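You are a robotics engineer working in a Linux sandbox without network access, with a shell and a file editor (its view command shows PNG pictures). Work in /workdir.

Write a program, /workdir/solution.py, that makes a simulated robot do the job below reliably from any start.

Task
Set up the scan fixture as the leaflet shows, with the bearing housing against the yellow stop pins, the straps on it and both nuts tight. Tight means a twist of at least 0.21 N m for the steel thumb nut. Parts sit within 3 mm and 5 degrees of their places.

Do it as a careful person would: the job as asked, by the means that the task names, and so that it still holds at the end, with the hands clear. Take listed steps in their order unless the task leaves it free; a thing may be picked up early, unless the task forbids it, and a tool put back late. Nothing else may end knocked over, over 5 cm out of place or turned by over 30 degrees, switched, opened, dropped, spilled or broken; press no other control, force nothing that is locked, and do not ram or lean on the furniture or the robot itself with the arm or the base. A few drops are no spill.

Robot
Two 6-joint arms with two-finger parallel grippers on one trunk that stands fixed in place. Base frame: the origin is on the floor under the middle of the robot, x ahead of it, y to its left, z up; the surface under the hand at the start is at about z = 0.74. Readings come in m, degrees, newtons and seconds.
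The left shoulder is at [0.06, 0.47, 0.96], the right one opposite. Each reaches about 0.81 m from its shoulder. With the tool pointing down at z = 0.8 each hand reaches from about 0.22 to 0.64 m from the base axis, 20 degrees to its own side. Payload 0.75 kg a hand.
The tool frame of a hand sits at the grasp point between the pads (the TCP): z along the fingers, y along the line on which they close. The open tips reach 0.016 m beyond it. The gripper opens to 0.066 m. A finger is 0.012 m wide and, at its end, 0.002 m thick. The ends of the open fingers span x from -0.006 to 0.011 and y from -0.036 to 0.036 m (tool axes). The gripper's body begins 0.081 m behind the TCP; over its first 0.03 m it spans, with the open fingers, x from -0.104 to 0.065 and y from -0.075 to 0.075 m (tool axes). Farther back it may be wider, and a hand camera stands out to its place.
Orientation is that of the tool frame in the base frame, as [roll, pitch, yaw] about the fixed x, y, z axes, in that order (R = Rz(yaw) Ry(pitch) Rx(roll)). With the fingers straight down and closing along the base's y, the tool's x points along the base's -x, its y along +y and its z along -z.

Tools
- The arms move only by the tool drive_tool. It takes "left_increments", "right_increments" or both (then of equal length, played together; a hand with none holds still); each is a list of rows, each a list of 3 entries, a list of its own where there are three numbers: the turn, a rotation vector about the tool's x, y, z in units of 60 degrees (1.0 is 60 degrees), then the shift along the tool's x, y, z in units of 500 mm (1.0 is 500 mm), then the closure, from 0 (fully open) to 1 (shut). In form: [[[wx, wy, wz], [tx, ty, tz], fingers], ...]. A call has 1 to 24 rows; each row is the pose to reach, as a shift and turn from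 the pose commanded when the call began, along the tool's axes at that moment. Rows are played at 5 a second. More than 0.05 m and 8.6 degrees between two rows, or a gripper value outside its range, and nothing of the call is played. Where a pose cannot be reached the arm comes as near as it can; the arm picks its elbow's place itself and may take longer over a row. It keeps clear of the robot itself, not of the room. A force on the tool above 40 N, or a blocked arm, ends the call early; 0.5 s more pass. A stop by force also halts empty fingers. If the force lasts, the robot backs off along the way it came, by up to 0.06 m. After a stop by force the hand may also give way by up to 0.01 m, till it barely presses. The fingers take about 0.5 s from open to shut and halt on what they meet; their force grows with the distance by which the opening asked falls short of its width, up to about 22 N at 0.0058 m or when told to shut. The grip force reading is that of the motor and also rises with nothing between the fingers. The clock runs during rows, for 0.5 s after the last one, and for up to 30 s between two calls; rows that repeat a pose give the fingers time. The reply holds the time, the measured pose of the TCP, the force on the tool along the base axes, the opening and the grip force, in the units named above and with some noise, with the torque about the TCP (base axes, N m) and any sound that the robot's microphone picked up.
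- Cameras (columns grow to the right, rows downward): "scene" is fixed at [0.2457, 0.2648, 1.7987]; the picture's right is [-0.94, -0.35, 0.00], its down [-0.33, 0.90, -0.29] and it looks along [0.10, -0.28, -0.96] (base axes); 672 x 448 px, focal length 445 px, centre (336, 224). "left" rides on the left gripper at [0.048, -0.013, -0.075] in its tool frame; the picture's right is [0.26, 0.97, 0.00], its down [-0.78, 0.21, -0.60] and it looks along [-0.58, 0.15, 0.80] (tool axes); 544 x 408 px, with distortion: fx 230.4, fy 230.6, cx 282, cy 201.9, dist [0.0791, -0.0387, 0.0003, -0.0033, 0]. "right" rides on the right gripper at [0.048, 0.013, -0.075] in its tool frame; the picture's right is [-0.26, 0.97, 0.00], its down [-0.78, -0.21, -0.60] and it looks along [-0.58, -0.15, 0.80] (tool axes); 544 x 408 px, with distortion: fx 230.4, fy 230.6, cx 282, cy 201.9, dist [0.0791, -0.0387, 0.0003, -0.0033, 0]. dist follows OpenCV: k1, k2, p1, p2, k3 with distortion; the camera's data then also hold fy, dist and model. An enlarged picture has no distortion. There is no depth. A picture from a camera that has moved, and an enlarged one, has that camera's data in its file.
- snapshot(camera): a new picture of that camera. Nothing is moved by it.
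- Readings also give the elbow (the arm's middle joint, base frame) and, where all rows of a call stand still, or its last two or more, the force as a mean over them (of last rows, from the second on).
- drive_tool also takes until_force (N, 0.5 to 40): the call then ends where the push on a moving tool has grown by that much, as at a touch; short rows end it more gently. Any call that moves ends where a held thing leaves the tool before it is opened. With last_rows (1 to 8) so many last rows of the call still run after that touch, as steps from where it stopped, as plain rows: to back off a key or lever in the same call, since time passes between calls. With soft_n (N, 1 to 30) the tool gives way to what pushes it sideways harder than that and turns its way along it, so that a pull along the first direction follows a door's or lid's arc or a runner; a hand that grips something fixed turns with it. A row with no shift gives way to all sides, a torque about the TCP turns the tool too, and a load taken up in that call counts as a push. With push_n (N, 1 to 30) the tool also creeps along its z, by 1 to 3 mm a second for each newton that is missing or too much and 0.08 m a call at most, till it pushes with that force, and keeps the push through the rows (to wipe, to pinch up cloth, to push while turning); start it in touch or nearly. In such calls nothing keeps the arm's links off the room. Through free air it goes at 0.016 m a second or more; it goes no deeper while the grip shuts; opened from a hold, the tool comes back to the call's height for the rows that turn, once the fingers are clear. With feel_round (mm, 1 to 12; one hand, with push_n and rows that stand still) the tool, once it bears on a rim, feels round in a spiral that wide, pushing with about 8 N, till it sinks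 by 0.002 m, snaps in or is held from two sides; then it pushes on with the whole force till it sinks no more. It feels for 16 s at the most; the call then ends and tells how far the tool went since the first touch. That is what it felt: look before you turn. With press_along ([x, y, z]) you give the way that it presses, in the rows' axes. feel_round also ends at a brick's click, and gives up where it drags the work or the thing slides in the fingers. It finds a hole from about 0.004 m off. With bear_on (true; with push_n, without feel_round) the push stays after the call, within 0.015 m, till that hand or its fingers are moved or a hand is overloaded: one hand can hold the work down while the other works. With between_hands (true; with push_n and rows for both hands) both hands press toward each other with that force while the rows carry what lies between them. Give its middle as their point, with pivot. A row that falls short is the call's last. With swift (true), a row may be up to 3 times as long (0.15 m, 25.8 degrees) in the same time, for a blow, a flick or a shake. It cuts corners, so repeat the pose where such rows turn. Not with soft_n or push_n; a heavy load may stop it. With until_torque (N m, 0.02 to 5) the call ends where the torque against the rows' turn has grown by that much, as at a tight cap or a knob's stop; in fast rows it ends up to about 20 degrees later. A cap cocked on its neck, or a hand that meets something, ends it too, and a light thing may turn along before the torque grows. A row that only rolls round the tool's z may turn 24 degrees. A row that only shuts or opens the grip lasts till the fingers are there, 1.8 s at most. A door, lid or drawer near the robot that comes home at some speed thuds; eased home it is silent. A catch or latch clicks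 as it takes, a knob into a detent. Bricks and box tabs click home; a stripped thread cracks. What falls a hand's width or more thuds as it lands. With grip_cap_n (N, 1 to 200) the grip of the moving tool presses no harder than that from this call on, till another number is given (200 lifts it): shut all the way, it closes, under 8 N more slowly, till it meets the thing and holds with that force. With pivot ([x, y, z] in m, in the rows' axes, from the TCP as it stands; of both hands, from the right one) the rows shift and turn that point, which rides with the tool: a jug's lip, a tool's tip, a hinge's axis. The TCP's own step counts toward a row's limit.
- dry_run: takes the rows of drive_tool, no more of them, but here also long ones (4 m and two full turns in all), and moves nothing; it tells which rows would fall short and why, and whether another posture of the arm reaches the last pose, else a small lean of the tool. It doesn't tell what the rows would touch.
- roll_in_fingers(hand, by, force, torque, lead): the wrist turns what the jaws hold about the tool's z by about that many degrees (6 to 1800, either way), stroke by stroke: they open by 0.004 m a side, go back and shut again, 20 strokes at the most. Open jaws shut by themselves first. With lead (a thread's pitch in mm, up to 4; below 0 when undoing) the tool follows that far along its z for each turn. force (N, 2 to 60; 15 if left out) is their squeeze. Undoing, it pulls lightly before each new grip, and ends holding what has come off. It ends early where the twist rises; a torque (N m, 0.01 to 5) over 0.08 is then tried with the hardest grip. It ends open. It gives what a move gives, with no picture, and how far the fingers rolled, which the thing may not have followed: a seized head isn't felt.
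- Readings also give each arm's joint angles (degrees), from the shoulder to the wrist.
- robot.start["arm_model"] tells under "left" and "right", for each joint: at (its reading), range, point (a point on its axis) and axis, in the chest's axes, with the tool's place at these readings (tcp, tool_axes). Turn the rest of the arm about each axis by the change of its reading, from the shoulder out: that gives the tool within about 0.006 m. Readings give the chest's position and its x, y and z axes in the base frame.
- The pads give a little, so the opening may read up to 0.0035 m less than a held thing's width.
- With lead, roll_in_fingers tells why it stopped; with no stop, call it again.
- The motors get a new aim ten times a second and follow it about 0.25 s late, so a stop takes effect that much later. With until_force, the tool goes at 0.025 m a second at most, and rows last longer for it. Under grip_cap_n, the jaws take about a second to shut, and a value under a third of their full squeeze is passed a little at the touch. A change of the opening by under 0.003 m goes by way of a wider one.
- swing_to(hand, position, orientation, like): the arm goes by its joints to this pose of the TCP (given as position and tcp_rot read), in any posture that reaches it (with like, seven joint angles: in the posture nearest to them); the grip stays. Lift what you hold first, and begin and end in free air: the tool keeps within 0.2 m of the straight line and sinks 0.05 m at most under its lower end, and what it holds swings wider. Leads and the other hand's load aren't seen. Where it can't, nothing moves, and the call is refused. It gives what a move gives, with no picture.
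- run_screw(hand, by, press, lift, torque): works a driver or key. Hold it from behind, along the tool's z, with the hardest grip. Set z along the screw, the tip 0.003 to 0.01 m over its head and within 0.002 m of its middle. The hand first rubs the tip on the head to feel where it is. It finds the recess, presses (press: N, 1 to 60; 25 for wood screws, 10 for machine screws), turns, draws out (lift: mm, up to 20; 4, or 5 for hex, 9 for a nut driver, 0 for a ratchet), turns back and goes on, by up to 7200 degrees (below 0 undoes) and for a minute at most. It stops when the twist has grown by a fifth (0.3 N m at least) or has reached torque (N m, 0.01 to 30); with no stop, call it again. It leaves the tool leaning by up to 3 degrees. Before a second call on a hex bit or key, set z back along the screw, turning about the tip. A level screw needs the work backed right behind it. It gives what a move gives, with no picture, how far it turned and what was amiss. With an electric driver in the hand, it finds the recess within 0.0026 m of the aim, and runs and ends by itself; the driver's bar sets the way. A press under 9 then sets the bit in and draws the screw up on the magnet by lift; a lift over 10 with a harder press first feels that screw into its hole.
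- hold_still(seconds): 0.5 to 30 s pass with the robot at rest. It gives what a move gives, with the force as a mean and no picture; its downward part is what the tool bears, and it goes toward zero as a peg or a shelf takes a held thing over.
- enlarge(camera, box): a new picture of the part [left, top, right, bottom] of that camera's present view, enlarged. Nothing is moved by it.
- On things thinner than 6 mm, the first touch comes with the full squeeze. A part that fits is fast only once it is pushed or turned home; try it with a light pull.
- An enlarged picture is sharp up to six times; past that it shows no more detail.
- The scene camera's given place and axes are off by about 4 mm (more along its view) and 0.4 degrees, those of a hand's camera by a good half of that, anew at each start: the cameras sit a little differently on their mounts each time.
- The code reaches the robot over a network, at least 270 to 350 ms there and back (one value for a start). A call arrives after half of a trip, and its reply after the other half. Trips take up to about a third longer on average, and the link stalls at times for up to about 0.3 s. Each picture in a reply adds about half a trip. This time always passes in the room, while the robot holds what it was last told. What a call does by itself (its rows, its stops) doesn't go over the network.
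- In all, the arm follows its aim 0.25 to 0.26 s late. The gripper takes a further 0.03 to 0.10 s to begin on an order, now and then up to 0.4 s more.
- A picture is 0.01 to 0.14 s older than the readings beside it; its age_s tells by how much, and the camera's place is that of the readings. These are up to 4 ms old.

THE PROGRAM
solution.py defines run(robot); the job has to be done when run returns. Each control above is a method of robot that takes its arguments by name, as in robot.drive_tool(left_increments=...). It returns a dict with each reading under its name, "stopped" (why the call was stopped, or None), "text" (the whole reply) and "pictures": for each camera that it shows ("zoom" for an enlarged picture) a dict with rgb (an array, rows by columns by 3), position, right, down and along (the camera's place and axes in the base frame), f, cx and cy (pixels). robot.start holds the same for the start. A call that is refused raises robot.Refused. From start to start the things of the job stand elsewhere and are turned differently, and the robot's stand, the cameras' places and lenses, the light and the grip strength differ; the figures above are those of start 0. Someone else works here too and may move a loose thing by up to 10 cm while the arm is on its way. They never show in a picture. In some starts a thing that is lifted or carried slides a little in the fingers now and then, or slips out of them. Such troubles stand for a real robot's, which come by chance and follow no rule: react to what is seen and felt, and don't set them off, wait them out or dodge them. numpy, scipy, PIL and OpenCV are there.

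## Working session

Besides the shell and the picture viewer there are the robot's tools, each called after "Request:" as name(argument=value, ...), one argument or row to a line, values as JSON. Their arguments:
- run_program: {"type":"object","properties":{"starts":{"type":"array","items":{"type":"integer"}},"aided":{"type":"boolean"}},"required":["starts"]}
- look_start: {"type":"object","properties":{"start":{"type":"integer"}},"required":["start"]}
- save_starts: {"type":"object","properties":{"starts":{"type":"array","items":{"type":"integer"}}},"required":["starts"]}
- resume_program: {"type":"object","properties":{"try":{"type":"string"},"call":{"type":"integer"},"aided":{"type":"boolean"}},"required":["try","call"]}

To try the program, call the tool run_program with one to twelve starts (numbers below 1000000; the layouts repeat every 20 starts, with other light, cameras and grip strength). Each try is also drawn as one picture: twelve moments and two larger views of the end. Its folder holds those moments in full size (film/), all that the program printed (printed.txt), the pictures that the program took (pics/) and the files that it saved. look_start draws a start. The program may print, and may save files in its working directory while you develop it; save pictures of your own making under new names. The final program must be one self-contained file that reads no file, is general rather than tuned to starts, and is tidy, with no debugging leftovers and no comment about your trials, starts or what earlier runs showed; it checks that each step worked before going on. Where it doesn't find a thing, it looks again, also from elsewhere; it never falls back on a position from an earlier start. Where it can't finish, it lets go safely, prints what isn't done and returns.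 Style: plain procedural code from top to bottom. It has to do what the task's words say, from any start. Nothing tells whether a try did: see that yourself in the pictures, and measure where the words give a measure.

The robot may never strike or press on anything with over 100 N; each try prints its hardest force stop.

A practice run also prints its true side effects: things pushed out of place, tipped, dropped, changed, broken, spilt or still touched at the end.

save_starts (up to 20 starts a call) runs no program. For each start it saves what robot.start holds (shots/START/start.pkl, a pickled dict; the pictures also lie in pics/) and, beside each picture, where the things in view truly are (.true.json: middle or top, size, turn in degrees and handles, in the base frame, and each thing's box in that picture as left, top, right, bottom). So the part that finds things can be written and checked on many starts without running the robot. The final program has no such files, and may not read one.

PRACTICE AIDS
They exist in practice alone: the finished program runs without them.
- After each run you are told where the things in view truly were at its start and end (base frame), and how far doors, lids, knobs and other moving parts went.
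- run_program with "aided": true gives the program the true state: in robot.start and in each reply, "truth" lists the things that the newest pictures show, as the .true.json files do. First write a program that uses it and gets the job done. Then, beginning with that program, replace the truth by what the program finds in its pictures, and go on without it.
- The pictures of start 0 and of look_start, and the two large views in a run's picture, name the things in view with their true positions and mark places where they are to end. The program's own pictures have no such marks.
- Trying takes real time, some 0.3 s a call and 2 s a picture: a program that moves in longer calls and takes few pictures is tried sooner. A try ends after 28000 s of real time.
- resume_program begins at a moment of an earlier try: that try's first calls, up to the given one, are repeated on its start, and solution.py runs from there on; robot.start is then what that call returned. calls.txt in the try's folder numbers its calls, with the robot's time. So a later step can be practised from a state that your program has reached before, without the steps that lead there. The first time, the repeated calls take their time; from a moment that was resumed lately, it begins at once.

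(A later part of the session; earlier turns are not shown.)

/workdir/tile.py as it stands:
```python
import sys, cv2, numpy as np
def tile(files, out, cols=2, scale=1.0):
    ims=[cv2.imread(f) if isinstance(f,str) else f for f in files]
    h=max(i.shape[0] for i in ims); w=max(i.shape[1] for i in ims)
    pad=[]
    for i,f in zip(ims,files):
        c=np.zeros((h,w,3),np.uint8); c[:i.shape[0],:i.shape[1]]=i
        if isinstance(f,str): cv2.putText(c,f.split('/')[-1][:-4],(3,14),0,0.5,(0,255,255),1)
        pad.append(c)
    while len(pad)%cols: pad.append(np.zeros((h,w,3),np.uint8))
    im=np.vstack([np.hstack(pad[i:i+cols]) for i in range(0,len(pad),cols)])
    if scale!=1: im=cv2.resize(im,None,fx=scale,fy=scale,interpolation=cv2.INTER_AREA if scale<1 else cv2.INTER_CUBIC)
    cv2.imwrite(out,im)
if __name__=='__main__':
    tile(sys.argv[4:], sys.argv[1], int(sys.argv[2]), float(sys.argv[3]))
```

```bash
cd /workdir; cat dev/plate.py dev/shapes.py dev/trace.py dev/e9.py dev/off.py dev/build.sh
```

```text
# ---------------------------------------------------------------- pictures

HAND_PICTURE = np.array([544.0, 408.0])


def given_pose(picture):
    u, _, v = np.linalg.svd(np.stack([picture['right'], picture['down'], picture['along']], 1))
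    return np.array(picture['position'], float), u @ v


def project(picture, points, pose=None):
    place, axes = picture['pose'] if pose is None else pose
    local = (points - place) @ axes
    depth = np.maximum(local[..., 2], 1e-3)
    x, y = local[..., 0] / depth, local[..., 1] / depth
    if picture.get('dist') is not None:
        k1, k2, p1, p2, k3 = picture['dist']
        r2 = np.minimum(x * x + y * y, 2.6)
        grow = 1 + r2 * (k1 + r2 * (k2 + r2 * k3))
        x, y = (x * grow + 2 * p1 * x * y + p2 * (r2 + 2 * x * x), y * grow + 2 * p2 * x * y + p1 * (r2 + 2 * y * y))
    return np.stack([picture['cx'] - 0.5 + picture['f'] * x,
                     picture['cy'] - 0.5 + picture.get('fy', picture['f']) * y], -1)


def sample(image, pixels, outside=np.nan):
    """Values of a float image at an array of pixels."""
    grid = np.clip(pixels.reshape(-1, pixels.shape[-2], 2), -9, 9000).astype(np.float32)
    values = cv2.remap(image, grid[..., 0], grid[..., 1], cv2.INTER_LINEAR,
                       borderMode=cv2.BORDER_CONSTANT, borderValue=(outside,) * 4)
    return values.reshape(pixels.shape[:-1] + image.shape[2:])


def level_grid(centre, half, step):
    """Points of a level plane round a centre."""
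    x, y = np.meshgrid(np.arange(-half[0], half[0], step), np.arange(-half[1], half[1], step), indexing='ij')
    return centre + np.stack([x, y, 0 * x], -1)


def photograph(camera, box=None):
    robot = S['robot']
    reply = robot.snapshot(camera=camera) if box is None else robot.enlarge(camera=camera, box=box)
    picture = dict(reply['pictures'][camera if box is None else 'zoom'], camera=camera)
    picture['pose'] = given_pose(picture)
    if camera in SIDE:
        arm = S[camera]
        axes = picture['pose'][1] @ arm['mount'][1].T
        picture['q'] = nominal_joints(camera, picture['pose'][0] - axes @ arm['mount'][0], axes)
        picture['pose'] = camera_pose(camera, picture['q'])
        picture['opening'] = arm['opening']
        if arm['held']:
            arm['held']['pose'] = held_pose(camera)
    trace_picture(picture, reply)
    return prepared(picture)


def close_up(hand, points, margin):
    """An enlarged picture round these points."""
    pose = camera_pose(hand, S[hand]['q'])
    pixels = project(S[hand]['lens'], points[:, None] + np.vstack([np.eye(3), -np.eye(3)]) * margin, pose).reshape(-1, 2)
    size = HAND_PICTURE
    half = size / 2 * np.clip((np.ptp(pixels, axis=0) / size).max(), 1 / 6, 0.8)
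    middle = np.clip((pixels.min(0) + pixels.max(0)) / 2, half, size - half)
    return photograph(hand, [*(middle - half).tolist(), *(middle + half).tolist()])


def prepared(picture):
    picture['image'] = cv2.GaussianBlur(picture['rgb'].astype(np.float32), (0, 0), 0.7)
    picture['bright'] = np.percentile(picture['image'].mean(2), 90)
    picture['edges'] = np.sqrt(picture['image'] + 4)
    picture['fingers'] = mask_fingers(picture) if picture['camera'] in SIDE else np.zeros(picture['rgb'].shape[:2], bool)
    if picture['camera'] not in SIDE or not S[picture['camera']]['held']:
        picture['edges'][picture['fingers']] = np.nan
    return picture


# ---------------------------------------------------------------- the plate

TABLE = 0.74
RACK = 0.761
PLATE = np.array([0.56, 0.0, 0.756])
PITCH = 0.04
RINGS = {(-2, 3): 'white', (2, 3): 'white', (-2, -3): 'white', (2, -3): 'white', (2, 1): 'yellow', (2, -1): 'yellow',
         (1, 2): 'yellow', (1, 0): 'red', (-1, 1): 'red', (-1, -1): 'red'}
GRID = [(row, column) for row in range(-2, 3) for column in range(-3, 4)]
HOLES = PLATE + PITCH * np.c_[GRID, np.zeros(len(GRID))]
HOLE_MARKS = np.array([RINGS.get(cell, 'plain') for cell in GRID])
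HOLE_RADIUS, RING_INNER, RING_OUTER = 0.0043, 0.0096, 0.0129


def circle(count):
    angles = np.linspace(0, 2 * np.pi, count, endpoint=False)
    return np.stack([np.cos(angles), np.sin(angles), 0 * angles], 1)


def disc(half, radius):
    y, x = np.mgrid[-half:half + 1, -half:half + 1]
    return np.clip(radius + 0.5 - np.hypot(x, y), 0, 1).astype(np.float32)


def shifted(pose, change):
    return pose[0] + change[:3], rot(change[3:6]) @ pose[1]


def plate_marks(picture):
    """Rings and holes that the picture shows, as places in the plate's plane and their kinds."""
    grid = level_grid(PLATE, (0.17, 0.21), 0.001)
    top = sample(picture['image'], project(picture, grid), 0)
    light = np.log(top.max(2) + 12)
    band = disc(16, 12.3) - disc(16, 10.2) > 0.5
    places, kinds = [], []
    for template, least in ((disc(16, 13) - disc(16, 9.5) - 0.6 * disc(16, 4.3), 0.55), (-disc(9, 4.3), 0.7)):
        size = len(template)
        match = cv2.matchTemplate(light, template, cv2.TM_CCOEFF_NORMED)
        for i, j in np.argwhere((match > least) & (match >= cv2.dilate(match, np.ones((15, 15))))):
            place = grid[i + size // 2, j + size // 2]
            if light[i:i + size, j:j + size].std() < 0.05 or any(np.linalg.norm(place - p) < 0.012 for p in places):
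                continue
            kind = 'plain'
            if size == len(band):
                red, green, blue = np.median(top[i:i + size, j:j + size][band], 0) + 1
                kind = 'white' if blue > 0.7 * red else 'yellow' if green > 0.55 * red else 'red'
            places.append(place)
            kinds.append(kind)
    return np.array(places), np.array(kinds)


def match_plate(picture):
    """A rough camera pose from the plate's marks, for a camera that may be off by several degrees."""
    places, kinds = plate_marks(picture)
    if len(places) < 5:
        return None
    eye = picture['pose'][0]
    rays = unit(places - eye)
    unlike = np.where((kinds[:, None] == HOLE_MARKS) | (kinds[:, None] == 'plain'), 0, 1)
    weight = np.where(kinds == 'plain', 1, 2.5)

    def landing(change):
        way, start = rays @ rot(change[3:]).T, eye + change[:3]
        return start + way * ((PLATE[2] - start[2]) / np.minimum(way[:, 2], -0.02))[:, None]

    def gaps(change):
        return np.linalg.norm(landing(change)[:, None] - HOLES, axis=2) + unlike

    def merit(change, width):
        return weight @ np.exp(-(gaps(change).min(1) / width) ** 2)

    tries = []
    for i, j in np.argwhere((kinds[:, None] == HOLE_MARKS) & (kinds[:, None] != 'plain')):
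        towards = unit(HOLES[j] - eye)
        swing = np.cross(rays[i], towards)
        if np.linalg.norm(swing) > 0.25:
            continue
        change = max((np.r_[0, 0, 0, rotvec(rot(towards * roll) @ rot(swing))]
                      for roll in np.radians(np.arange(-10.5, 11, 1.5))), key=lambda c: merit(c, 0.008))
        for limit in (0.012, 0.008, 0.004):
            gap = gaps(change)
            near, partner = gap.min(1) < limit, HOLES[gap.argmin(1)]
            change = least_squares(
                lambda c: np.r_[(landing(c) - partner)[near, :2].ravel() / 0.001, c[:3] / 0.01, c[3:] / 0.08],
                change, loss='soft_l1', max_nfev=8).x
        tries.append((merit(change, 0.003), change))
    best = max(tries, key=lambda t: t[0], default=(0, None))
    return shifted(picture['pose'], best[1]) if best[0] > 8 else None


def fit_plate(picture, pose):
    """Fits the camera pose to the edges of the rings and holes. Returns the pose and its root information."""
    around = circle(24)
    rims = [(hole, kind) for hole, mark in zip(HOLES, HOLE_MARKS) for kind in range(1 if mark == 'plain' else 3)]
    kind = np.repeat([k for _, k in rims], len(around))
    outward = np.tile(around, (len(rims), 1))
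    centres = np.repeat([hole for hole, _ in rims], len(around), 0)
    radius = np.array([HOLE_RADIUS, RING_INNER, RING_OUTER])
    sign = np.array([1, 1, -1])[kind]
    light = np.where(picture['fingers'], np.nan, picture['image'].max(2))
    open_to_view = ~np.any([blocked(centres + outward * (radius[kind][:, None] + margin), pose[0], S['things'])
                            for margin in (-0.0015, 0.0015)], 0)
    steps = np.linspace(-1, 1, 17)
    change = np.zeros(9)

    def rim_pixels(c, push=0.0):
        return project(picture, centres + outward * (radius + c[6:])[kind][:, None] + push, shifted(pose, c))

    for reach in (0.002, 0.0012, 0.001):
        pixels = rim_pixels(change)
        normal = unit(rim_pixels(change, np.cross(UP, outward) * 1e-4) - pixels)[:, ::-1] * [1, -1]
        span = (normal * (rim_pixels(change, outward * reach) - pixels)).sum(1)
        across = normal * (np.sign(span) * np.maximum(np.abs(span), 1.5))[:, None]
        profile = sample(light, pixels[:, None] + across[:, None] * steps[:, None])
        slope = np.nan_to_num((profile[:, 2:] - profile[:, :-2]) * sign[:, None])
        contrast = np.nan_to_num(sign * (profile[:, -2:].mean(1) - profile[:, :2].mean(1)) / (profile.mean(1) + 10))
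        good = (slope.argmax(1) % 14 > 0) & (contrast > 0.2) & open_to_view
        if good.sum() < 60:
            return None
        peak = np.maximum(slope - 0.5 * slope.max(1, keepdims=True), 0) + 1e-9
        edges = pixels + across * (peak @ steps[1:-1] / peak.sum(1))[:, None]
        fit = least_squares(
            lambda c: np.r_[((rim_pixels(c) - edges) * normal).sum(1)[good], c[:3] / 0.02, c[3:6] / 0.05, c[6:] / 0.002],
            change, loss='cauchy', f_scale=0.3, x_scale=np.repeat([0.001, 0.01, 0.001], 3), max_nfev=12)
        change = fit.x
    if (np.abs(fit.fun) < 0.5).sum() < max(80, 0.5 * good.sum()):
        return None
    spread = np.linalg.inv(fit.jac.T @ fit.jac)[:6, :6] * 0.5 ** 2 + np.diag(np.repeat([0.0002, 0.0005], 3) ** 2)
    return shifted(pose, change), np.linalg.cholesky(np.linalg.inv(spread)).T


def pose_gap(first, second):
    return np.r_[first[0] - second[0], cv2.Rodrigues(first[1] @ second[1].T)[0].ravel()]


def learn_from_plate(picture, rough=False):
    """Adds a hand picture of the plate to the arm's calibration, and gives the picture its measured pose."""
    hand, arm = picture['camera'], S[picture['camera']]
    start = match_plate(picture) if rough else picture['pose']
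    fit = fit_plate(picture, start) if start else None
    if fit is None:
        return False
    if not rough: trace('plate', hand, pose_gap(fit[0], picture['pose']) * np.repeat([1000, 57.3], 3))
    view = (picture['q'], gravity_torques(hand, picture['q'])) + fit
    arm['views'] = arm['views'][:6] + arm['views'][6:][-5:] + [view]

    def misses(errors):
        gaps = [weight @ pose_gap(camera_pose(hand, q, errors, torques), pose) for q, torques, pose, weight in arm['views']]
        return np.concatenate(gaps + [gaps[-1], errors / ERROR_PRIOR])

    arm['errors'] = least_squares(misses, arm['errors'], x_scale=ERROR_PRIOR, max_nfev=6).x
    picture['pose'] = fit[0]
    return True



# ---------------------------------------------------------------- the shapes of the parts

def shape(outer, bore=(), marks=(), box=None):
    """A turned body from (radius, height) pairs in mm, over the face on which it sits, with a block (two corners)."""
    outer, bore, marks = (np.reshape(pairs, (-1, 2)) / 1000 for pairs in (outer, bore, marks))
    return dict(outer=outer, bore=bore, marks=marks, box=None if box is None else np.array(box) / 1000,
                radius=outer[:, 0].max(), foot=outer[0, 1], top=outer[-1, 1])


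SHAPES = {
    'post': shape([(3, -11), (4, -10), (4, 0), (8, 0), (8, 22.7), (12, 22.7), (12, 36.8), (11, 37.9)],
                  marks=[(4, 37.9), (9, 37.9)]),
    'pin': shape([(3, -11), (4, -10), (4, 0), (7.6, 0), (7.6, 49.7), (5.7, 51.7)]),
    'standoff': shape([(3, -11), (4, -10), (4, 0), (8.95, 0), (8.95, 25.7)], [(4.25, 14), (4.25, 24.8), (5.3, 25.7)]),
    'sleeve': shape([(10.95, 0), (10.95, 43.8)], [(4.5, 0), (4.5, 43), (5.6, 43.8)]),
    'strap': shape([(12, 0), (12, 9.5)], [(4.55, 0), (4.55, 8.7), (5.6, 9.5)], box=[(8, -8.8, 0), (49.7, 8.8, 8.5)]),
    'housing': shape([(21.5, 5.3), (21.5, 41)], [(16, 0), (16, 41)], box=[(-72, -72, 0), (72, 72, 5.3)]),
    'nut': shape([(8, 0), (8, 6.5), (13.4, 6.5), (13.4, 17.2)], [(4.7, 0), (4.7, 17.2)]),
    'button': shape([(3, -9), (4, -8), (4, 0), (8, 0), (8, 8.7), (5, 11.8)]),
    'stud': shape([(4, 0), (4, 68), (3, 69)]),
}

# A finger in mm, as (x from, x to, thickness, z) in the tool frame, and the blocks of the gripper's body.
FINGER = np.array([(-1.5, 8.5, 2.5, 16), (-6.5, 21, 13, -25), (-11, 31, 26, -52), (-8, 28, 40, -62), (-8, 28, 42, -81)])
FINGERTIP = np.array([(-3.6, 0, 1), (-1.1, 0, 16), (8.5, 0, 16), (8.5, 2.8, 16), (12.4, 6.6, 1)])
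BODY = np.array([[(-30, -75, -111), (35, 75, -81)], [(35, -28, -111), (65, 28, -78)], [(-104, -30, -160), (-30, 30, -90)]])


def block(low, high, step):
    """Points that fill a block."""
    spans = [np.linspace(a, b, int(np.ceil(abs(b - a) / step)) + 1) for a, b in zip(low, high)]
    return np.stack(np.meshgrid(*spans), -1).reshape(-1, 3)


def finger_points(opening, margin=0.0):
    """Points of the finger on the tool's +y side, slice by slice from its tip."""
    slices = []
    for z in np.r_[16:-25:-4, -25:-82:-7]:
        low, high, thick = (np.interp(-z, -FINGER[:, 3], FINGER[:, k]) for k in range(3))
        slices.append(block((low - margin, -margin, z + margin), (high + margin, thick + margin, z + margin), 6 - z / 10))
    return [points / 1000 + [0, opening / 2, 0] for points in slices]


def inside(form, points, skin=0.0002):
    """Which points, given in the shape's own frame, lie within it."""
    radius, height = np.hypot(points[..., 0], points[..., 1]), points[..., 2]
    within = radius < np.interp(height, *form['outer'].T[::-1], left=0, right=0) - skin
    if form['box'] is not None:
        within |= ((points > form['box'][0] + skin) & (points < form['box'][1] - skin)).all(-1)
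    if len(form['bore']):
        within &= radius > np.interp(height, *form['bore'].T[::-1], left=0) + skin
    return within


def outline(form, eye):
    """Points on the edges and contours of a shape for an eye in its own frame, and the edges' directions there."""
    points, ways = [], []

    def stroke(start, end):
        count = int(np.clip(np.linalg.norm(end - start) / 0.0015, 1, 30))
        points.append(start + (end - start) * ((np.arange(count) + 0.5) / count)[:, None])
        ways.append(np.tile(unit(end - start), (count, 1)))

    for radius, height in np.vstack([form['outer'], form['bore'][1:], form['marks']]):
        around = circle(int(np.clip(radius * 4000, 12, 60)))
        points.append(around * radius + UP * height)
        ways.append(np.cross(UP, around))
    for (low_radius, low), (high_radius, high) in zip(form['outer'], form['outer'][1:]):
        reach = low_radius + (high_radius - low_radius) * (eye[2] - low) / max(high - low, 1e-6)
        if high - low > 0.002 and abs(reach) < np.hypot(*eye[:2]):
            for sign in (-1, 1):
                out = about_z(np.arctan2(eye[1], eye[0]) + sign * np.arccos(reach / np.hypot(*eye[:2])))[:, 0]
                stroke(out * low_radius + UP * low, out * high_radius + UP * high)
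    if form['box'] is not None:
        for corner in np.ndindex(2, 2, 2):
            for step in np.eye(3, dtype=int)[np.array(corner) == 0]:
                stroke(form['box'][corner, range(3)], form['box'][corner + step, range(3)])
    return np.vstack(points), np.vstack(ways)


@functools.cache
def body_points(kind):
    return outline(SHAPES[kind], UP)[0]


def body_of(part):
    return part['pose'][0] + body_points(part['kind']) @ part['pose'][1].T


def floor_under(kind, pose):
    """The height of what a part in this pose rests on."""
    return pose[0][2] + (0 if stands(pose) else (body_points(kind) @ pose[1][2]).min())


def sight_lines(points, eye):
    return points[:, None] + unit(eye - points)[:, None] * np.r_[0.0006, 0.001:0.09:0.0012][:, None]


def behind_fingers(picture, points, gap):
    """Which points of a held part the fingers hide."""
    offset, axes = S[picture['camera']]['seen_mount']
    local = offset + (points - picture['pose'][0]) @ picture['pose'][1] @ axes.T
    x, y, z = np.moveaxis(sight_lines(local, offset) * 1000, -1, 0)
    low, high, thick = (np.interp(-z, -FINGER[:, 3], FINGER[:, k]) for k in range(3))
    outward = np.abs(y) - gap * 500
    return ((-60 < z) & (z < 17.5) & (low - 1 < x) & (x < high + 1) & (-0.7 < outward) & (outward < thick + 1)).any(1)


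def blocked(points, eye, things):
    """Which points are hidden from the eye by these things."""
    rays = sight_lines(points, eye)
    hidden = np.zeros(len(points), bool)
    for thing in things:
        form, (place, axes) = SHAPES[thing['kind']], thing['pose']
        size = form['top'] + (form['radius'] if form['box'] is None else 0.1)
        near = np.linalg.norm(np.cross(place - points, unit(eye - points)), axis=1) < size
        hidden[near] |= inside(form, (rays[near] - place) @ axes).any(1)
    return hidden


def mask_fingers(picture):
    mask = np.zeros(picture['rgb'].shape[:2], np.uint8)
    slices = finger_points(picture['opening'], 1.2)
    for side in (-1, 1):
        for pair in zip(slices, slices[1:]):
            pixels = project(picture, np.vstack(pair) * [1, side, 1], S[picture['camera']]['seen_mount'])
            cv2.fillConvexPoly(mask, cv2.convexHull(np.clip(pixels, -9000, 9000).astype(np.int32)), 1)
    return mask > 0


def find_fingers(picture):
    """Where the camera truly sits on the hand, from the outline of the dark fingertips, and how well that fits."""
    mount = S[picture['camera']]['mount']
    corners = FINGERTIP / 1000 + [0, picture['opening'] / 2, 0]
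    starts, ways = corners[[0, 1, 3]], np.diff(corners, axis=0)[[0, 1, 3]]
    points = (starts + ways * np.linspace(0.08, 0.92, 12)[:, None, None]).reshape(-1, 3)
    points, ways = np.vstack([points, points * [1, -1, 1]]), np.vstack([ways] * 12 + [ways * [-1, 1, -1]] * 12)
    normals = unit(project(picture, points + ways * 0.01, mount) - project(picture, points, mount))[:, ::-1] * [1, -1]
    light = np.log(picture['image'].max(2) + 10)
    draws, shift = np.random.default_rng(0), np.zeros(3)
    for spread, width in ((0.01, 6), (0.003, 3), (0.0015, 1.5), (0.0007, 1), (0.0003, 1)):
        shifts = shift + draws.uniform(-spread, spread, (2000, 3))
        pixels = project(picture, points + shifts[:, None], mount)
        step = np.nan_to_num(sample(light, pixels + normals * width) - sample(light, pixels - normals * width))
        merit = (step / (np.abs(step) + 0.5)).mean(1)
        shift = shifts[merit.argmax()]
    return merit.max(), (mount[0] - shift, mount[1])

import pickle, copy, os, time
T0 = time.time()
LOG, CALLS, CKPT = [], [], []
np.set_printoptions(precision=2, suppress=True, linewidth=200)
TRACE = open('trace.txt', 'w')
def trace(*a):
    print('%6.1f' % S['reply']['t'], *a, file=TRACE, flush=True)
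def trace_picture(p, reply):
    S['last_truth'] = {'truth': reply.get('truth', [])}
    LOG.append({k: v for k, v in p.items() if k not in ('image', 'hidden')})
    LOG[-1]['t'] = S['reply']['t']; LOG[-1]['truth'] = reply.get('truth'); LOG[-1]['tag'] = S.get('tag')
    if p['camera'] in SIDE: LOG[-1]['arm'] = {k: S[p['camera']].get(k) for k in ('errors', 'mount', 'seen_mount', 'grip')}; LOG[-1]['held'] = [i for i, t in enumerate(S['things']) if t is S[p['camera']]['held']]
    LOG[-1]['things'] = [dict(t) for t in S['things']]; LOG[-1]['blocks'] = list(S['blocks'])
def trace_call(h):
    r = S['reply']; CALLS.append(dict(t=r['t'], hand=h, aim=S[h]['aim'], q=S[h]['q'], force=r[h + '_ft_force'], torque=r[h + '_wrist_torque'], load=S[h]['load'], bias=S[h]['bias'], opening=S[h]['opening']))
    for line in r['text'].split('\n'):
        if 'sound' in line.lower() or 'heard' in line.lower(): trace('SOUND', line)
class Counted:
    def __init__(self, robot): self.robot, self.n, self.start, self.Refused = robot, 0, robot.start, robot.Refused
    def __getattr__(self, name):
        def call(**k):
            self.n += 1
            return getattr(self.robot, name)(**k)
        return call
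def checkpoint(label):
    state = copy.deepcopy({k: v for k, v in S.items() if k not in ('robot', 'reply')})
    CKPT.append(dict(label=label, n=S['robot'].n, t=S['reply']['t'], state=state, reply={k: v for k, v in S['reply'].items() if k not in ('pictures', 'truth')}))
    trace('== checkpoint', len(CKPT) - 1, label, 'call', S['robot'].n)
def restore(robot, run, index):
    c = pickle.load(open('/workdir/runs/%s/ckpt.pkl' % run, 'rb'))[index]
    S.clear(); S.update(c['state'], robot=robot, reply=c['reply']); robot.n = c['n']
    return c['label']
def run(robot):
    try: main(Counted(robot))
    except Exception:
        import traceback; traceback.print_exc(file=TRACE); print('EXCEPTION')
    finally:
        trace('wall', time.time() - T0, 'cpu', time.process_time())
        for name, data in (('calls', CALLS), ('log', LOG), ('ckpt', CKPT)): pickle.dump(data, open(name + '.pkl', 'wb'))
NAMES = {'housing': 'housing', 'nut': 'nut', 'strap': 'strap', 'sleeve': 'sleeve', 'pin': 'stop pin', 'post': 'post', 'standoff': 'standoff', 'button': 'button'}
def truth_of(camera, kind, near=None):
    if 'truth' not in S['robot'].start: return ''
    r = S['robot'].snapshot(camera=camera) if near is not None else S['last_truth']
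    return [(t['centre'], t['yaw'], t.get('tilt')) for t in r.get('truth', []) if NAMES[kind] in t['name'] and (near is None or np.linalg.norm(np.subtract(t['centre'], near)[:2]) < 0.012)]
def scene_tiles():
    for box in ([0, 0, 672, 448], [0, 0, 336, 224], [336, 0, 672, 224], [0, 224, 336, 448], [336, 224, 672, 448]):
        photograph('scene', box)
def record_drop(hand, part):
    if 'truth' not in S['robot'].start: return
    tag = S.get('tag'); S['tag'] = 'drop ' + part['kind']
    for h in SIDE: go_home(h)
    photograph('scene', [40, 40, 520, 360]); photograph('scene')
    known = [t['pose'][0] for t in S['things'] if t['kind'] == part['kind']] + S.setdefault('gone', [])
    ts = [t for t in S['last_truth'].get('truth', []) if NAMES[part['kind']] in t['name']]
    ts = [t for t in ts if min([np.linalg.norm((p - t['centre'])[:2]) for p in known] + [9]) > (0.026 if part['kind'] == 'strap' else 0.008)]
    trace('LIES', part['kind'], 'from', part['pose'][0] * 1000, ts)
    for t in ts[:1]:
        c = np.array(t['centre']); S['gone'].append(c)
        if c[2] > 0.7: views_of(nearest_hand(c), c[None], 0.1 if part['kind'] == 'housing' else 0.055)
    S['tag'] = tag
_find = find_again
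def find_again(kind):
    _find(kind)
    if missing(kind): trace('GIVEN UP', kind); STOCK[kind] -= missing(kind)
def which(robot):
    for s in range(20):
        st = pickle.load(open('/workdir/shots/%d/start.pkl' % s, 'rb'))
        if np.allclose(st['left_position'], robot.start['left_position'], atol=3e-4) and np.allclose(st['right_position'], robot.start['right_position'], atol=3e-4) and np.abs(st['pictures']['scene']['rgb'].astype(float) - robot.start['pictures']['scene']['rgb']).mean() < 8: return s
def drop_one(kind, seat, rng):
    route = plan_route(loose(kind), upright(seat[0], np.round(yaw_of(loose(kind)[0]['pose']) / (np.pi / 2)) * np.pi / 2) if kind == 'housing' else seat)
    if not route: return
    part, hand, ta, pa, end = route
    for h in SIDE: go_home(h)
    S['tag'] = 'ref'; photograph('scene', [40, 40, 520, 360]); S['tag'] = kind
    if not take(hand, part, ta): return
    pose = tool_for(hand, raised(end, rise_for(kind, end) + 0.018), pa)
    S[hand]['home'] = False
    path = way(hand, (above_all(hand, tool_pose(hand)), 0.02), (above_all(hand, pose), 0.04))
    k = rng.integers(1, max(len(path) - 1, 2))
    follow(hand, path[:k])
    part['pose'] = held_pose(hand); S[hand].update(held=None, load=0.0)
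    follow(hand, path[k:], 1 - opening_for(kind) / FULL_OPENING)
    forget(part); STOCK[kind] -= 1
    hold = S['robot'].hold_still(seconds=2)
    record_drop(hand, part)
def main(robot):
    start = which(robot)
    begin(robot)
    trace('start', start, os.getcwd())
    prepare()
    rng = np.random.default_rng(start)
    steps = list(enumerate(seats()))
    if start in (1, 3): steps.sort(key=lambda s: s[1][0] == 'housing')
    for index, (kind, seat) in steps:
        S['tag'] = kind
        checkpoint((index, kind))
        try:
            if start in (1, 3) or (start in (5, 6) and index > 11): drop_one(kind, seat, rng)
            else: fit(kind, seat)
        except Trouble as t:
            trace('TROUBLE', t)
            for h in SIDE:
                if S[h]['held']:
                    part = S[h]['held']; forget(part); release(h, kind); STOCK[kind] -= 1
    for hand in SIDE:
        go_home(hand)
    S['tag'] = 'end'; photograph('scene'); trace('END', [(t['name'], t['centre'], t['yaw'], t.get('tilt')) for t in S['last_truth']['truth']])
import sys, time, json, glob; sys.path.insert(0,'/workdir/dev')
from an import *
for f in ('core','plate','shapes','find','plan'): exec(open(f'/workdir/dev/{f}.py').read())
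def trace(*a): print(*a)
def use(p):
    if p['camera'] in SIDE: S[p['camera']]=dict(p['arm'],load=0,held=p['things'][p['held'][0]] if p.get('held') else None)
    S.setdefault('things',[])
    return prepared(p)
def overlay(p,parts,im=None,col=(255,0,255)):
    im=bgr(p,1.1) if im is None else im
    for t in parts:
        pts,n,_=seen_edges(p,t,t.get('floor',0),[])
        for u in project(p,pts): cv2.circle(im,tuple(int(np.clip(x,-999,9999)*16) for x in u),8,col,-1,cv2.LINE_AA,4)
    return im
def flip(im): return im[::-1,::-1].copy()
#!/bin/sh
cd /workdir/dev && cat core.py plate.py shapes.py find.py plan.py act.py trace.py "$@" > ../solution.py && python -m py_compile ../solution.py && (python -m pyflakes ../solution.py 2>/dev/null; true)
```

```bash
cd /workdir; cat /tmp/a.py; cat dev/an.py; for s in 6 7 36; do echo == $s; awk '/checkpoint .*housing/{f=1} /checkpoint .*strap/{f=0} f' runs/018_start$s/trace.txt | grep -v "miss\|hop" | cut -c1-220 | head -40; done
```

```text
exec(open('/workdir/dev/off.py').read())
ims=[]
for s in (7,36):
    L=[p for p in load(f'018_start{s}') if p['tag']=='housing' and p['camera']=='left']
    held=[p for p in L if p['held']]
    i=[k for k,p in enumerate(L) if p['held']][0]
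    ims+=[flip(bgr(L[i-1],1.2)),flip(bgr(L[i],1.2)),flip(bgr(L[i+1],1.2))]
cv2.imwrite('/tmp/h.png',np.vstack([np.hstack(ims[:3]),np.hstack(ims[3:])]))
import pickle
for run in sorted(glob.glob('/workdir/runs/018_*')+glob.glob('/workdir/runs/012_*')):
    try: C=pickle.load(open(run+'/calls.pkl','rb')); K=pickle.load(open(run+'/ckpt.pkl','rb'))
    except Exception: continue
    k=[c for c in K if c['label'][1]=='housing']
    if not k: continue
    h=[t for t in k[0]['state']['things'] if t['kind']=='housing'][0]
    c=[c for c in C if c['t']>k[0]['t'] and c['hand']=='left' and 0.035<c['opening']<0.05]
    if not c: continue
    R=chain('left',c[0]['q'])[1]
    print(run[-11:],'rel heading %.0f'%np.degrees(wrap(heading_of(R)-yaw_of(h['pose']),np.pi/2)),'lean %.0f'%np.degrees(np.arccos(-R[2,2])),[round(x['opening']*1000,1) for x in c[:12:2]])
import sys, pickle, numpy as np, cv2
sys.path.insert(0,'/workdir')
from tile import tile
np.set_printoptions(precision=2,suppress=True,linewidth=190)
def load(run):
    L=pickle.load(open(f'/workdir/runs/{run}/log.pkl','rb'))
    for p in L: p['image']=cv2.GaussianBlur(p['rgb'].astype(np.float32),(0,0),0.7)
    return L
def bgr(p,gain=1.0): return np.clip(p['rgb'][:,:,::-1]*gain,0,255).astype('u1').copy()
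== 6
 621.3 == checkpoint 11 (11, 'housing') call 314
 630.4 take left housing lean 30 at [645.38 238.76 739.97] moved [-0.05 -0.32  0.04] 0.69
 637.2    shut 45.3
 643.2    in hand [-0.95  0.98  1.39] [ 0.    0.63 -0.17] 0.56
 643.2    in hand [-1.16  0.95  1.48] [-0.04  0.7  -0.37] 0.56
 643.2    in hand [-1.39  0.98  1.64] [-0.08  0.65 -0.45] 0.59
 643.2    in hand [-2.48  0.85  2.03] [-0.13  1.07 -0.89] 0.55
 649.1    down [ 2.58 -1.9   2.24]
 667.6 plate left [ 0.38 -0.37  0.42  0.21  0.15 -0.  ]
 671.8 plate left [-0.01 -0.51  0.04  0.08  0.11  0.04]
 671.8    housing [561.59  -0.36 793.71] 88.78 [-2.07  1.56 -0.37] 0.66 [([0.559, 0.0, 0.814], -91.0, 0)]
 680.0    shut 45.4
 708.5 plate left [ 0.4  -0.9   0.48  0.24  0.15  0.02]
 712.7 plate left [-0.16 -0.45  0.38  0.06 -0.    0.02]
 712.7    housing [561.09   0.89 793.68] 88.56 [-1.7   0.46  0.31] 0.66 [([0.559, 0.001, 0.814], -91.0, 0)]
 720.7    shut 45.3
 753.4 plate left [ 0.68 -0.63  0.58  0.18  0.22 -0.02]
 757.5 plate left [ 0.18 -0.31  0.4   0.08  0.04  0.06]
 757.5    housing [563.84   0.35 793.7 ] 88.66 [-4.39  0.87 -2.52] 0.64 [([0.561, 0.001, 0.814], -91.0, 0)]
 765.6    shut 45.3
 780.2 plate left [ 0.38 -0.74  0.39  0.19  0.11  0.01]
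 784.5 plate left [ 0.14 -0.37  0.22  0.07  0.03  0.05]
 784.5    housing [559.54   2.37 793.67] 89.51 [ 0.53 -1.63  1.22] 0.67 [([0.557, 0.003, 0.814], -91.0, 0)]
 792.7    shut 45.3
 810.8 plate left [ 0.23 -0.6   0.53  0.14  0.11 -0.  ]
 815.0 plate left [-0.19 -0.49  0.04  0.07  0.02  0.03]
 815.0    housing [561.43   0.29 793.68] 88.43 [-2.15  1.14  0.04] 0.68 [([0.559, 0.001, 0.814], -92.0, 0)]
 823.2    shut 45.6
 837.3 plate left [ 0.15 -0.83  0.53  0.17  0.08  0.01]
 841.3 plate left [ 0.38  0.01  0.34  0.02  0.12 -0.01]
 841.3    housing [559.05   1.64 793.66] 84.21 [-2.93  2.49  5.14] 0.61 [([0.556, 0.002, 0.814], -96.0, 0)]
 850.8    shut 45.9
 850.8 TROUBLE the housing does not come to lie against the pins
== 7
 674.6 == checkpoint 11 (11, 'housing') call 348
 683.4 not there housing
 687.3 found housing [589.59 249.84 739.99] 0.77
 693.2 take left housing lean 30 at [589.59 249.84 739.99] moved [-0.28 -0.3   0.12] 0.67
 699.6    shut 45.5
 705.5    in hand [0.44 0.18 0.14] [-0.15  0.14 -1.22] 0.67
 705.5    in hand [0.42 0.2  0.13] [-0.14  0.18 -1.27] 0.67
 705.5    in hand [-3.71  0.43  1.82] [0.04 1.27 2.72] 0.5
 705.5    in hand [-3.66  0.33  1.74] [-0.02  1.34  8.88] 0.5
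 711.4    down [ 2.51 -1.35  1.07]
 748.5 plate left [-0.98  0.68 -1.25 -0.13 -0.32  0.05]
 752.6 plate left [ 0.02 -0.05  0.21  0.02  0.08  0.  ]
 752.6    housing [559.85   1.57 793.68] 89.71 [ 0.36 -0.97  0.76] 0.63 [([0.557, 0.002, 0.814], -90.0, 0)]
 763.6    shut 45.8
 799.8 plate left [ 0.51 -0.94  0.39  0.32  0.17  0.01]
 803.8 plate left [ 0.31  0.01  0.43  0.05  0.12 -0.  ]
 803.8    housing [560.87   2.22 793.67] 86.12 [-3.21  0.65  2.2 ] 0.58 [([0.558, 0.003, 0.814], -94.0, 0)]
 813.1    shut 45.6
 853.8 plate left [-1.15  0.85 -0.92 -0.19 -0.3   0.01]
 857.9 plate left [ 0.67  0.22  0.35 -0.01  0.14 -0.03]
 857.9    housing [559.79   1.85 793.69] 90.85 [ 1.17 -2.06 -0.02] 0.58 [([0.558, 0.002, 0.814], -89.0, 0)]
 865.6    shut 45.3
 883.4 plate left [ 1.2  -1.05  0.99  0.33  0.32 -0.03]
 887.5 plate left [ 0.33 -0.38  0.52  0.1   0.12  0.05]
 887.5    housing [562.96  -0.26 793.64] 90.43 [-2.26  0.38 -2.86] 0.55 [([0.56, 0.0, 0.814], -90.0, 0)]
 896.7    shut 45.2
 914.1 plate left [ 0.77 -1.56  0.33  0.29  0.19  0.04]
 918.2 plate left [ 0.05 -0.4   0.28  0.08  0.1   0.04]
 918.2    housing [559.66   1.56 793.66] 88.44 [-0.33 -0.09  1.84] 0.64 [([0.557, 0.002, 0.814], -92.0, 0)]
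 926.1    shut 45.8
 939.9 plate left [ 0.25 -0.94  0.84  0.32  0.12  0.05]
 944.0 plate left [-0.36  0.19 -0.1   0.    0.01 -0.01]
 944.0    housing [560.45   1.4  793.67] 85.97 [-2.96  1.59  2.66] 0.59 [([0.558, 0.002, 0.814], -94.0, 0)]
 953.4    shut 45.9
 953.4 TROUBLE the housing does not come to lie against the pins
== 36
 577.0 == checkpoint 11 (11, 'housing') call 297
 585.9 take left housing lean 30 at [602.39 303.72 739.96] moved [-0.46 -0.57  0.21] 0.67
 591.0    shut 45.5
 597.2    in hand [-0.23  0.46  0.97] [ 0.11  0.89 -1.04] 0.51
 597.2    in hand [-0.57  0.5   1.12] [-0.01  1.08 -1.58] 0.56
 597.2    in hand [-0.6   0.49  1.14] [-0.01  1.09 -1.59] 0.57
 597.2    in hand [-0.61  0.52  1.13] [-0.01  1.1  -1.6 ] 0.54
 603.5    down [ 1.54 -0.54  2.03]
 625.6 plate left [ 1.22 -0.34  0.28  0.14  0.19 -0.04]
 629.8 plate left [ 0.35 -0.56  0.38  0.07  0.08  0.03]
 629.8    housing [562.84  -0.23 793.7 ] -0.31 [-2.66  0.83 -2.23] 0.7 [([0.56, 0.0, 0.814], -90.0, 0)]
 640.8    shut 45.4
 666.5 plate left [ 0.24 -0.72  0.15  0.2   0.03  0.01]
 670.5 plate left [ 0.04 -0.99 -0.01  0.16  0.07  0.06]
 670.5    housing [561.52   2.12 793.7 ] -1.4 [-2.07 -0.81 -0.11] 0.69 [([0.559, 0.003, 0.814], -91.0, 0)]
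 678.6    shut 45.9
 700.0 plate left [ 0.03 -0.83  0.23  0.17  0.07  0.01]
 704.1 plate left [-0.   -0.56  0.48  0.09  0.05  0.05]
 704.1    housing [560.49   1.62 793.72] -3.51 [-2.59  1.05  2.31] 0.71 [([0.558, 0.002, 0.814], -94.0, 0)]
 712.0    shut 45.6
 745.3 plate left [ 0.52 -0.68  0.01  0.13  0.14  0.01]
 749.4 plate left [ 0.08 -0.94  0.59  0.1   0.07  0.07]
 749.4    housing [560.23   2.4  793.7 ] -0.68 [-0.28 -1.53  0.67] 0.71 [([0.558, 0.003, 0.814], -91.0, 0)]
 759.0    shut 45.4
 773.1 plate left [ 0.26 -0.57  0.56  0.16  0.04  0.01]
 777.3 plate left [ 0.31  0.38  0.12 -0.02  0.03 -0.02]
 777.3    housing [560.54   0.55 793.72] -2.68 [-2.07  1.61  1.66] 0.69 [([0.558, 0.001, 0.814], -93.0, 0)]
 791.4    shut 45.6
 825.0 plate left [ 0.43 -0.65  0.55  0.17  0.1  -0.01]
 829.2 plate left [-0.13 -0.71 -0.05  0.09 -0.01  0.05]
 829.2    housing [560.67   1.19 793.73] -3.58 [-2.85  1.52  2.15] 0.69 [([0.558, 0.002, 0.814], -94.0, 0)]
 841.4    shut 45.4
 841.4 TROUBLE the housing does not come to lie against the pins
```

```bash
cd /workdir; sed -i 's/cv2.imwrite(.\/tmp\/h.png.,np.vstack.*/ims=[cv2.resize(i,(544,408)) for i in ims]; cv2.imwrite("\/tmp\/h.png",np.vstack([np.hstack(ims[:3]),np.hstack(ims[3:])]))/' /tmp/a.py; python /tmp/a.py
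```

```text
/012_start0 rel heading 26 lean 29 [45.8, 45.8, 45.8, 45.8, 45.8, 40.0]
012_start10 rel heading -41 lean 31 [45.3, 45.2, 45.2, 45.2, 45.2, 45.2]
012_start11 rel heading -41 lean 30 [45.6, 45.6, 45.6, 45.6, 42.4, 39.5]
012_start13 rel heading -44 lean 28 [45.7, 45.1, 45.1, 45.1, 45.6, 39.8]
012_start14 rel heading -42 lean 30 [45.3, 45.3, 45.3, 45.3, 45.3, 39.9]
/012_start2 rel heading -39 lean 29 [45.5, 45.5, 45.5, 45.5, 45.5, 40.1]
/012_start4 rel heading 44 lean 30 [45.5, 45.5, 45.5, 45.5, 40.0, 39.8]
/012_start7 rel heading -27 lean 35 [45.6, 45.6, 45.6, 45.6, 45.6, 40.0]
/018_start1 rel heading -42 lean 30 [45.2, 45.2]
018_start10 rel heading -42 lean 31 [45.5, 45.5, 45.5, 45.5, 45.5, 45.5]
018_start11 rel heading -42 lean 30 [45.6, 45.6, 45.6, 45.6, 42.4, 42.6]
018_start13 rel heading -43 lean 28 [45.3, 45.3, 45.3, 45.3, 45.3, 42.8]
018_start28 rel heading -38 lean 31 [45.1, 45.1, 45.1, 45.1, 45.1, 45.1]
018_start29 rel heading -40 lean 30 [45.5, 45.5, 45.5, 45.5, 45.5, 45.5]
/018_start3 rel heading 40 lean 32 [45.5, 45.5]
018_start32 rel heading -37 lean 31 [45.3, 45.3, 45.3, 45.3, 45.3, 45.3]
018_start36 rel heading -44 lean 30 [45.5, 45.5, 45.5, 45.5, 45.5, 45.4]
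/018_start5 rel heading -39 lean 28 [45.2, 45.2, 45.2, 45.2]
/018_start6 rel heading -39 lean 32 [45.3, 45.3, 45.3, 45.3, 45.4, 45.4]
/018_start7 rel heading -39 lean 31 [45.5, 45.5, 45.5, 45.5, 45.5, 45.5]
```

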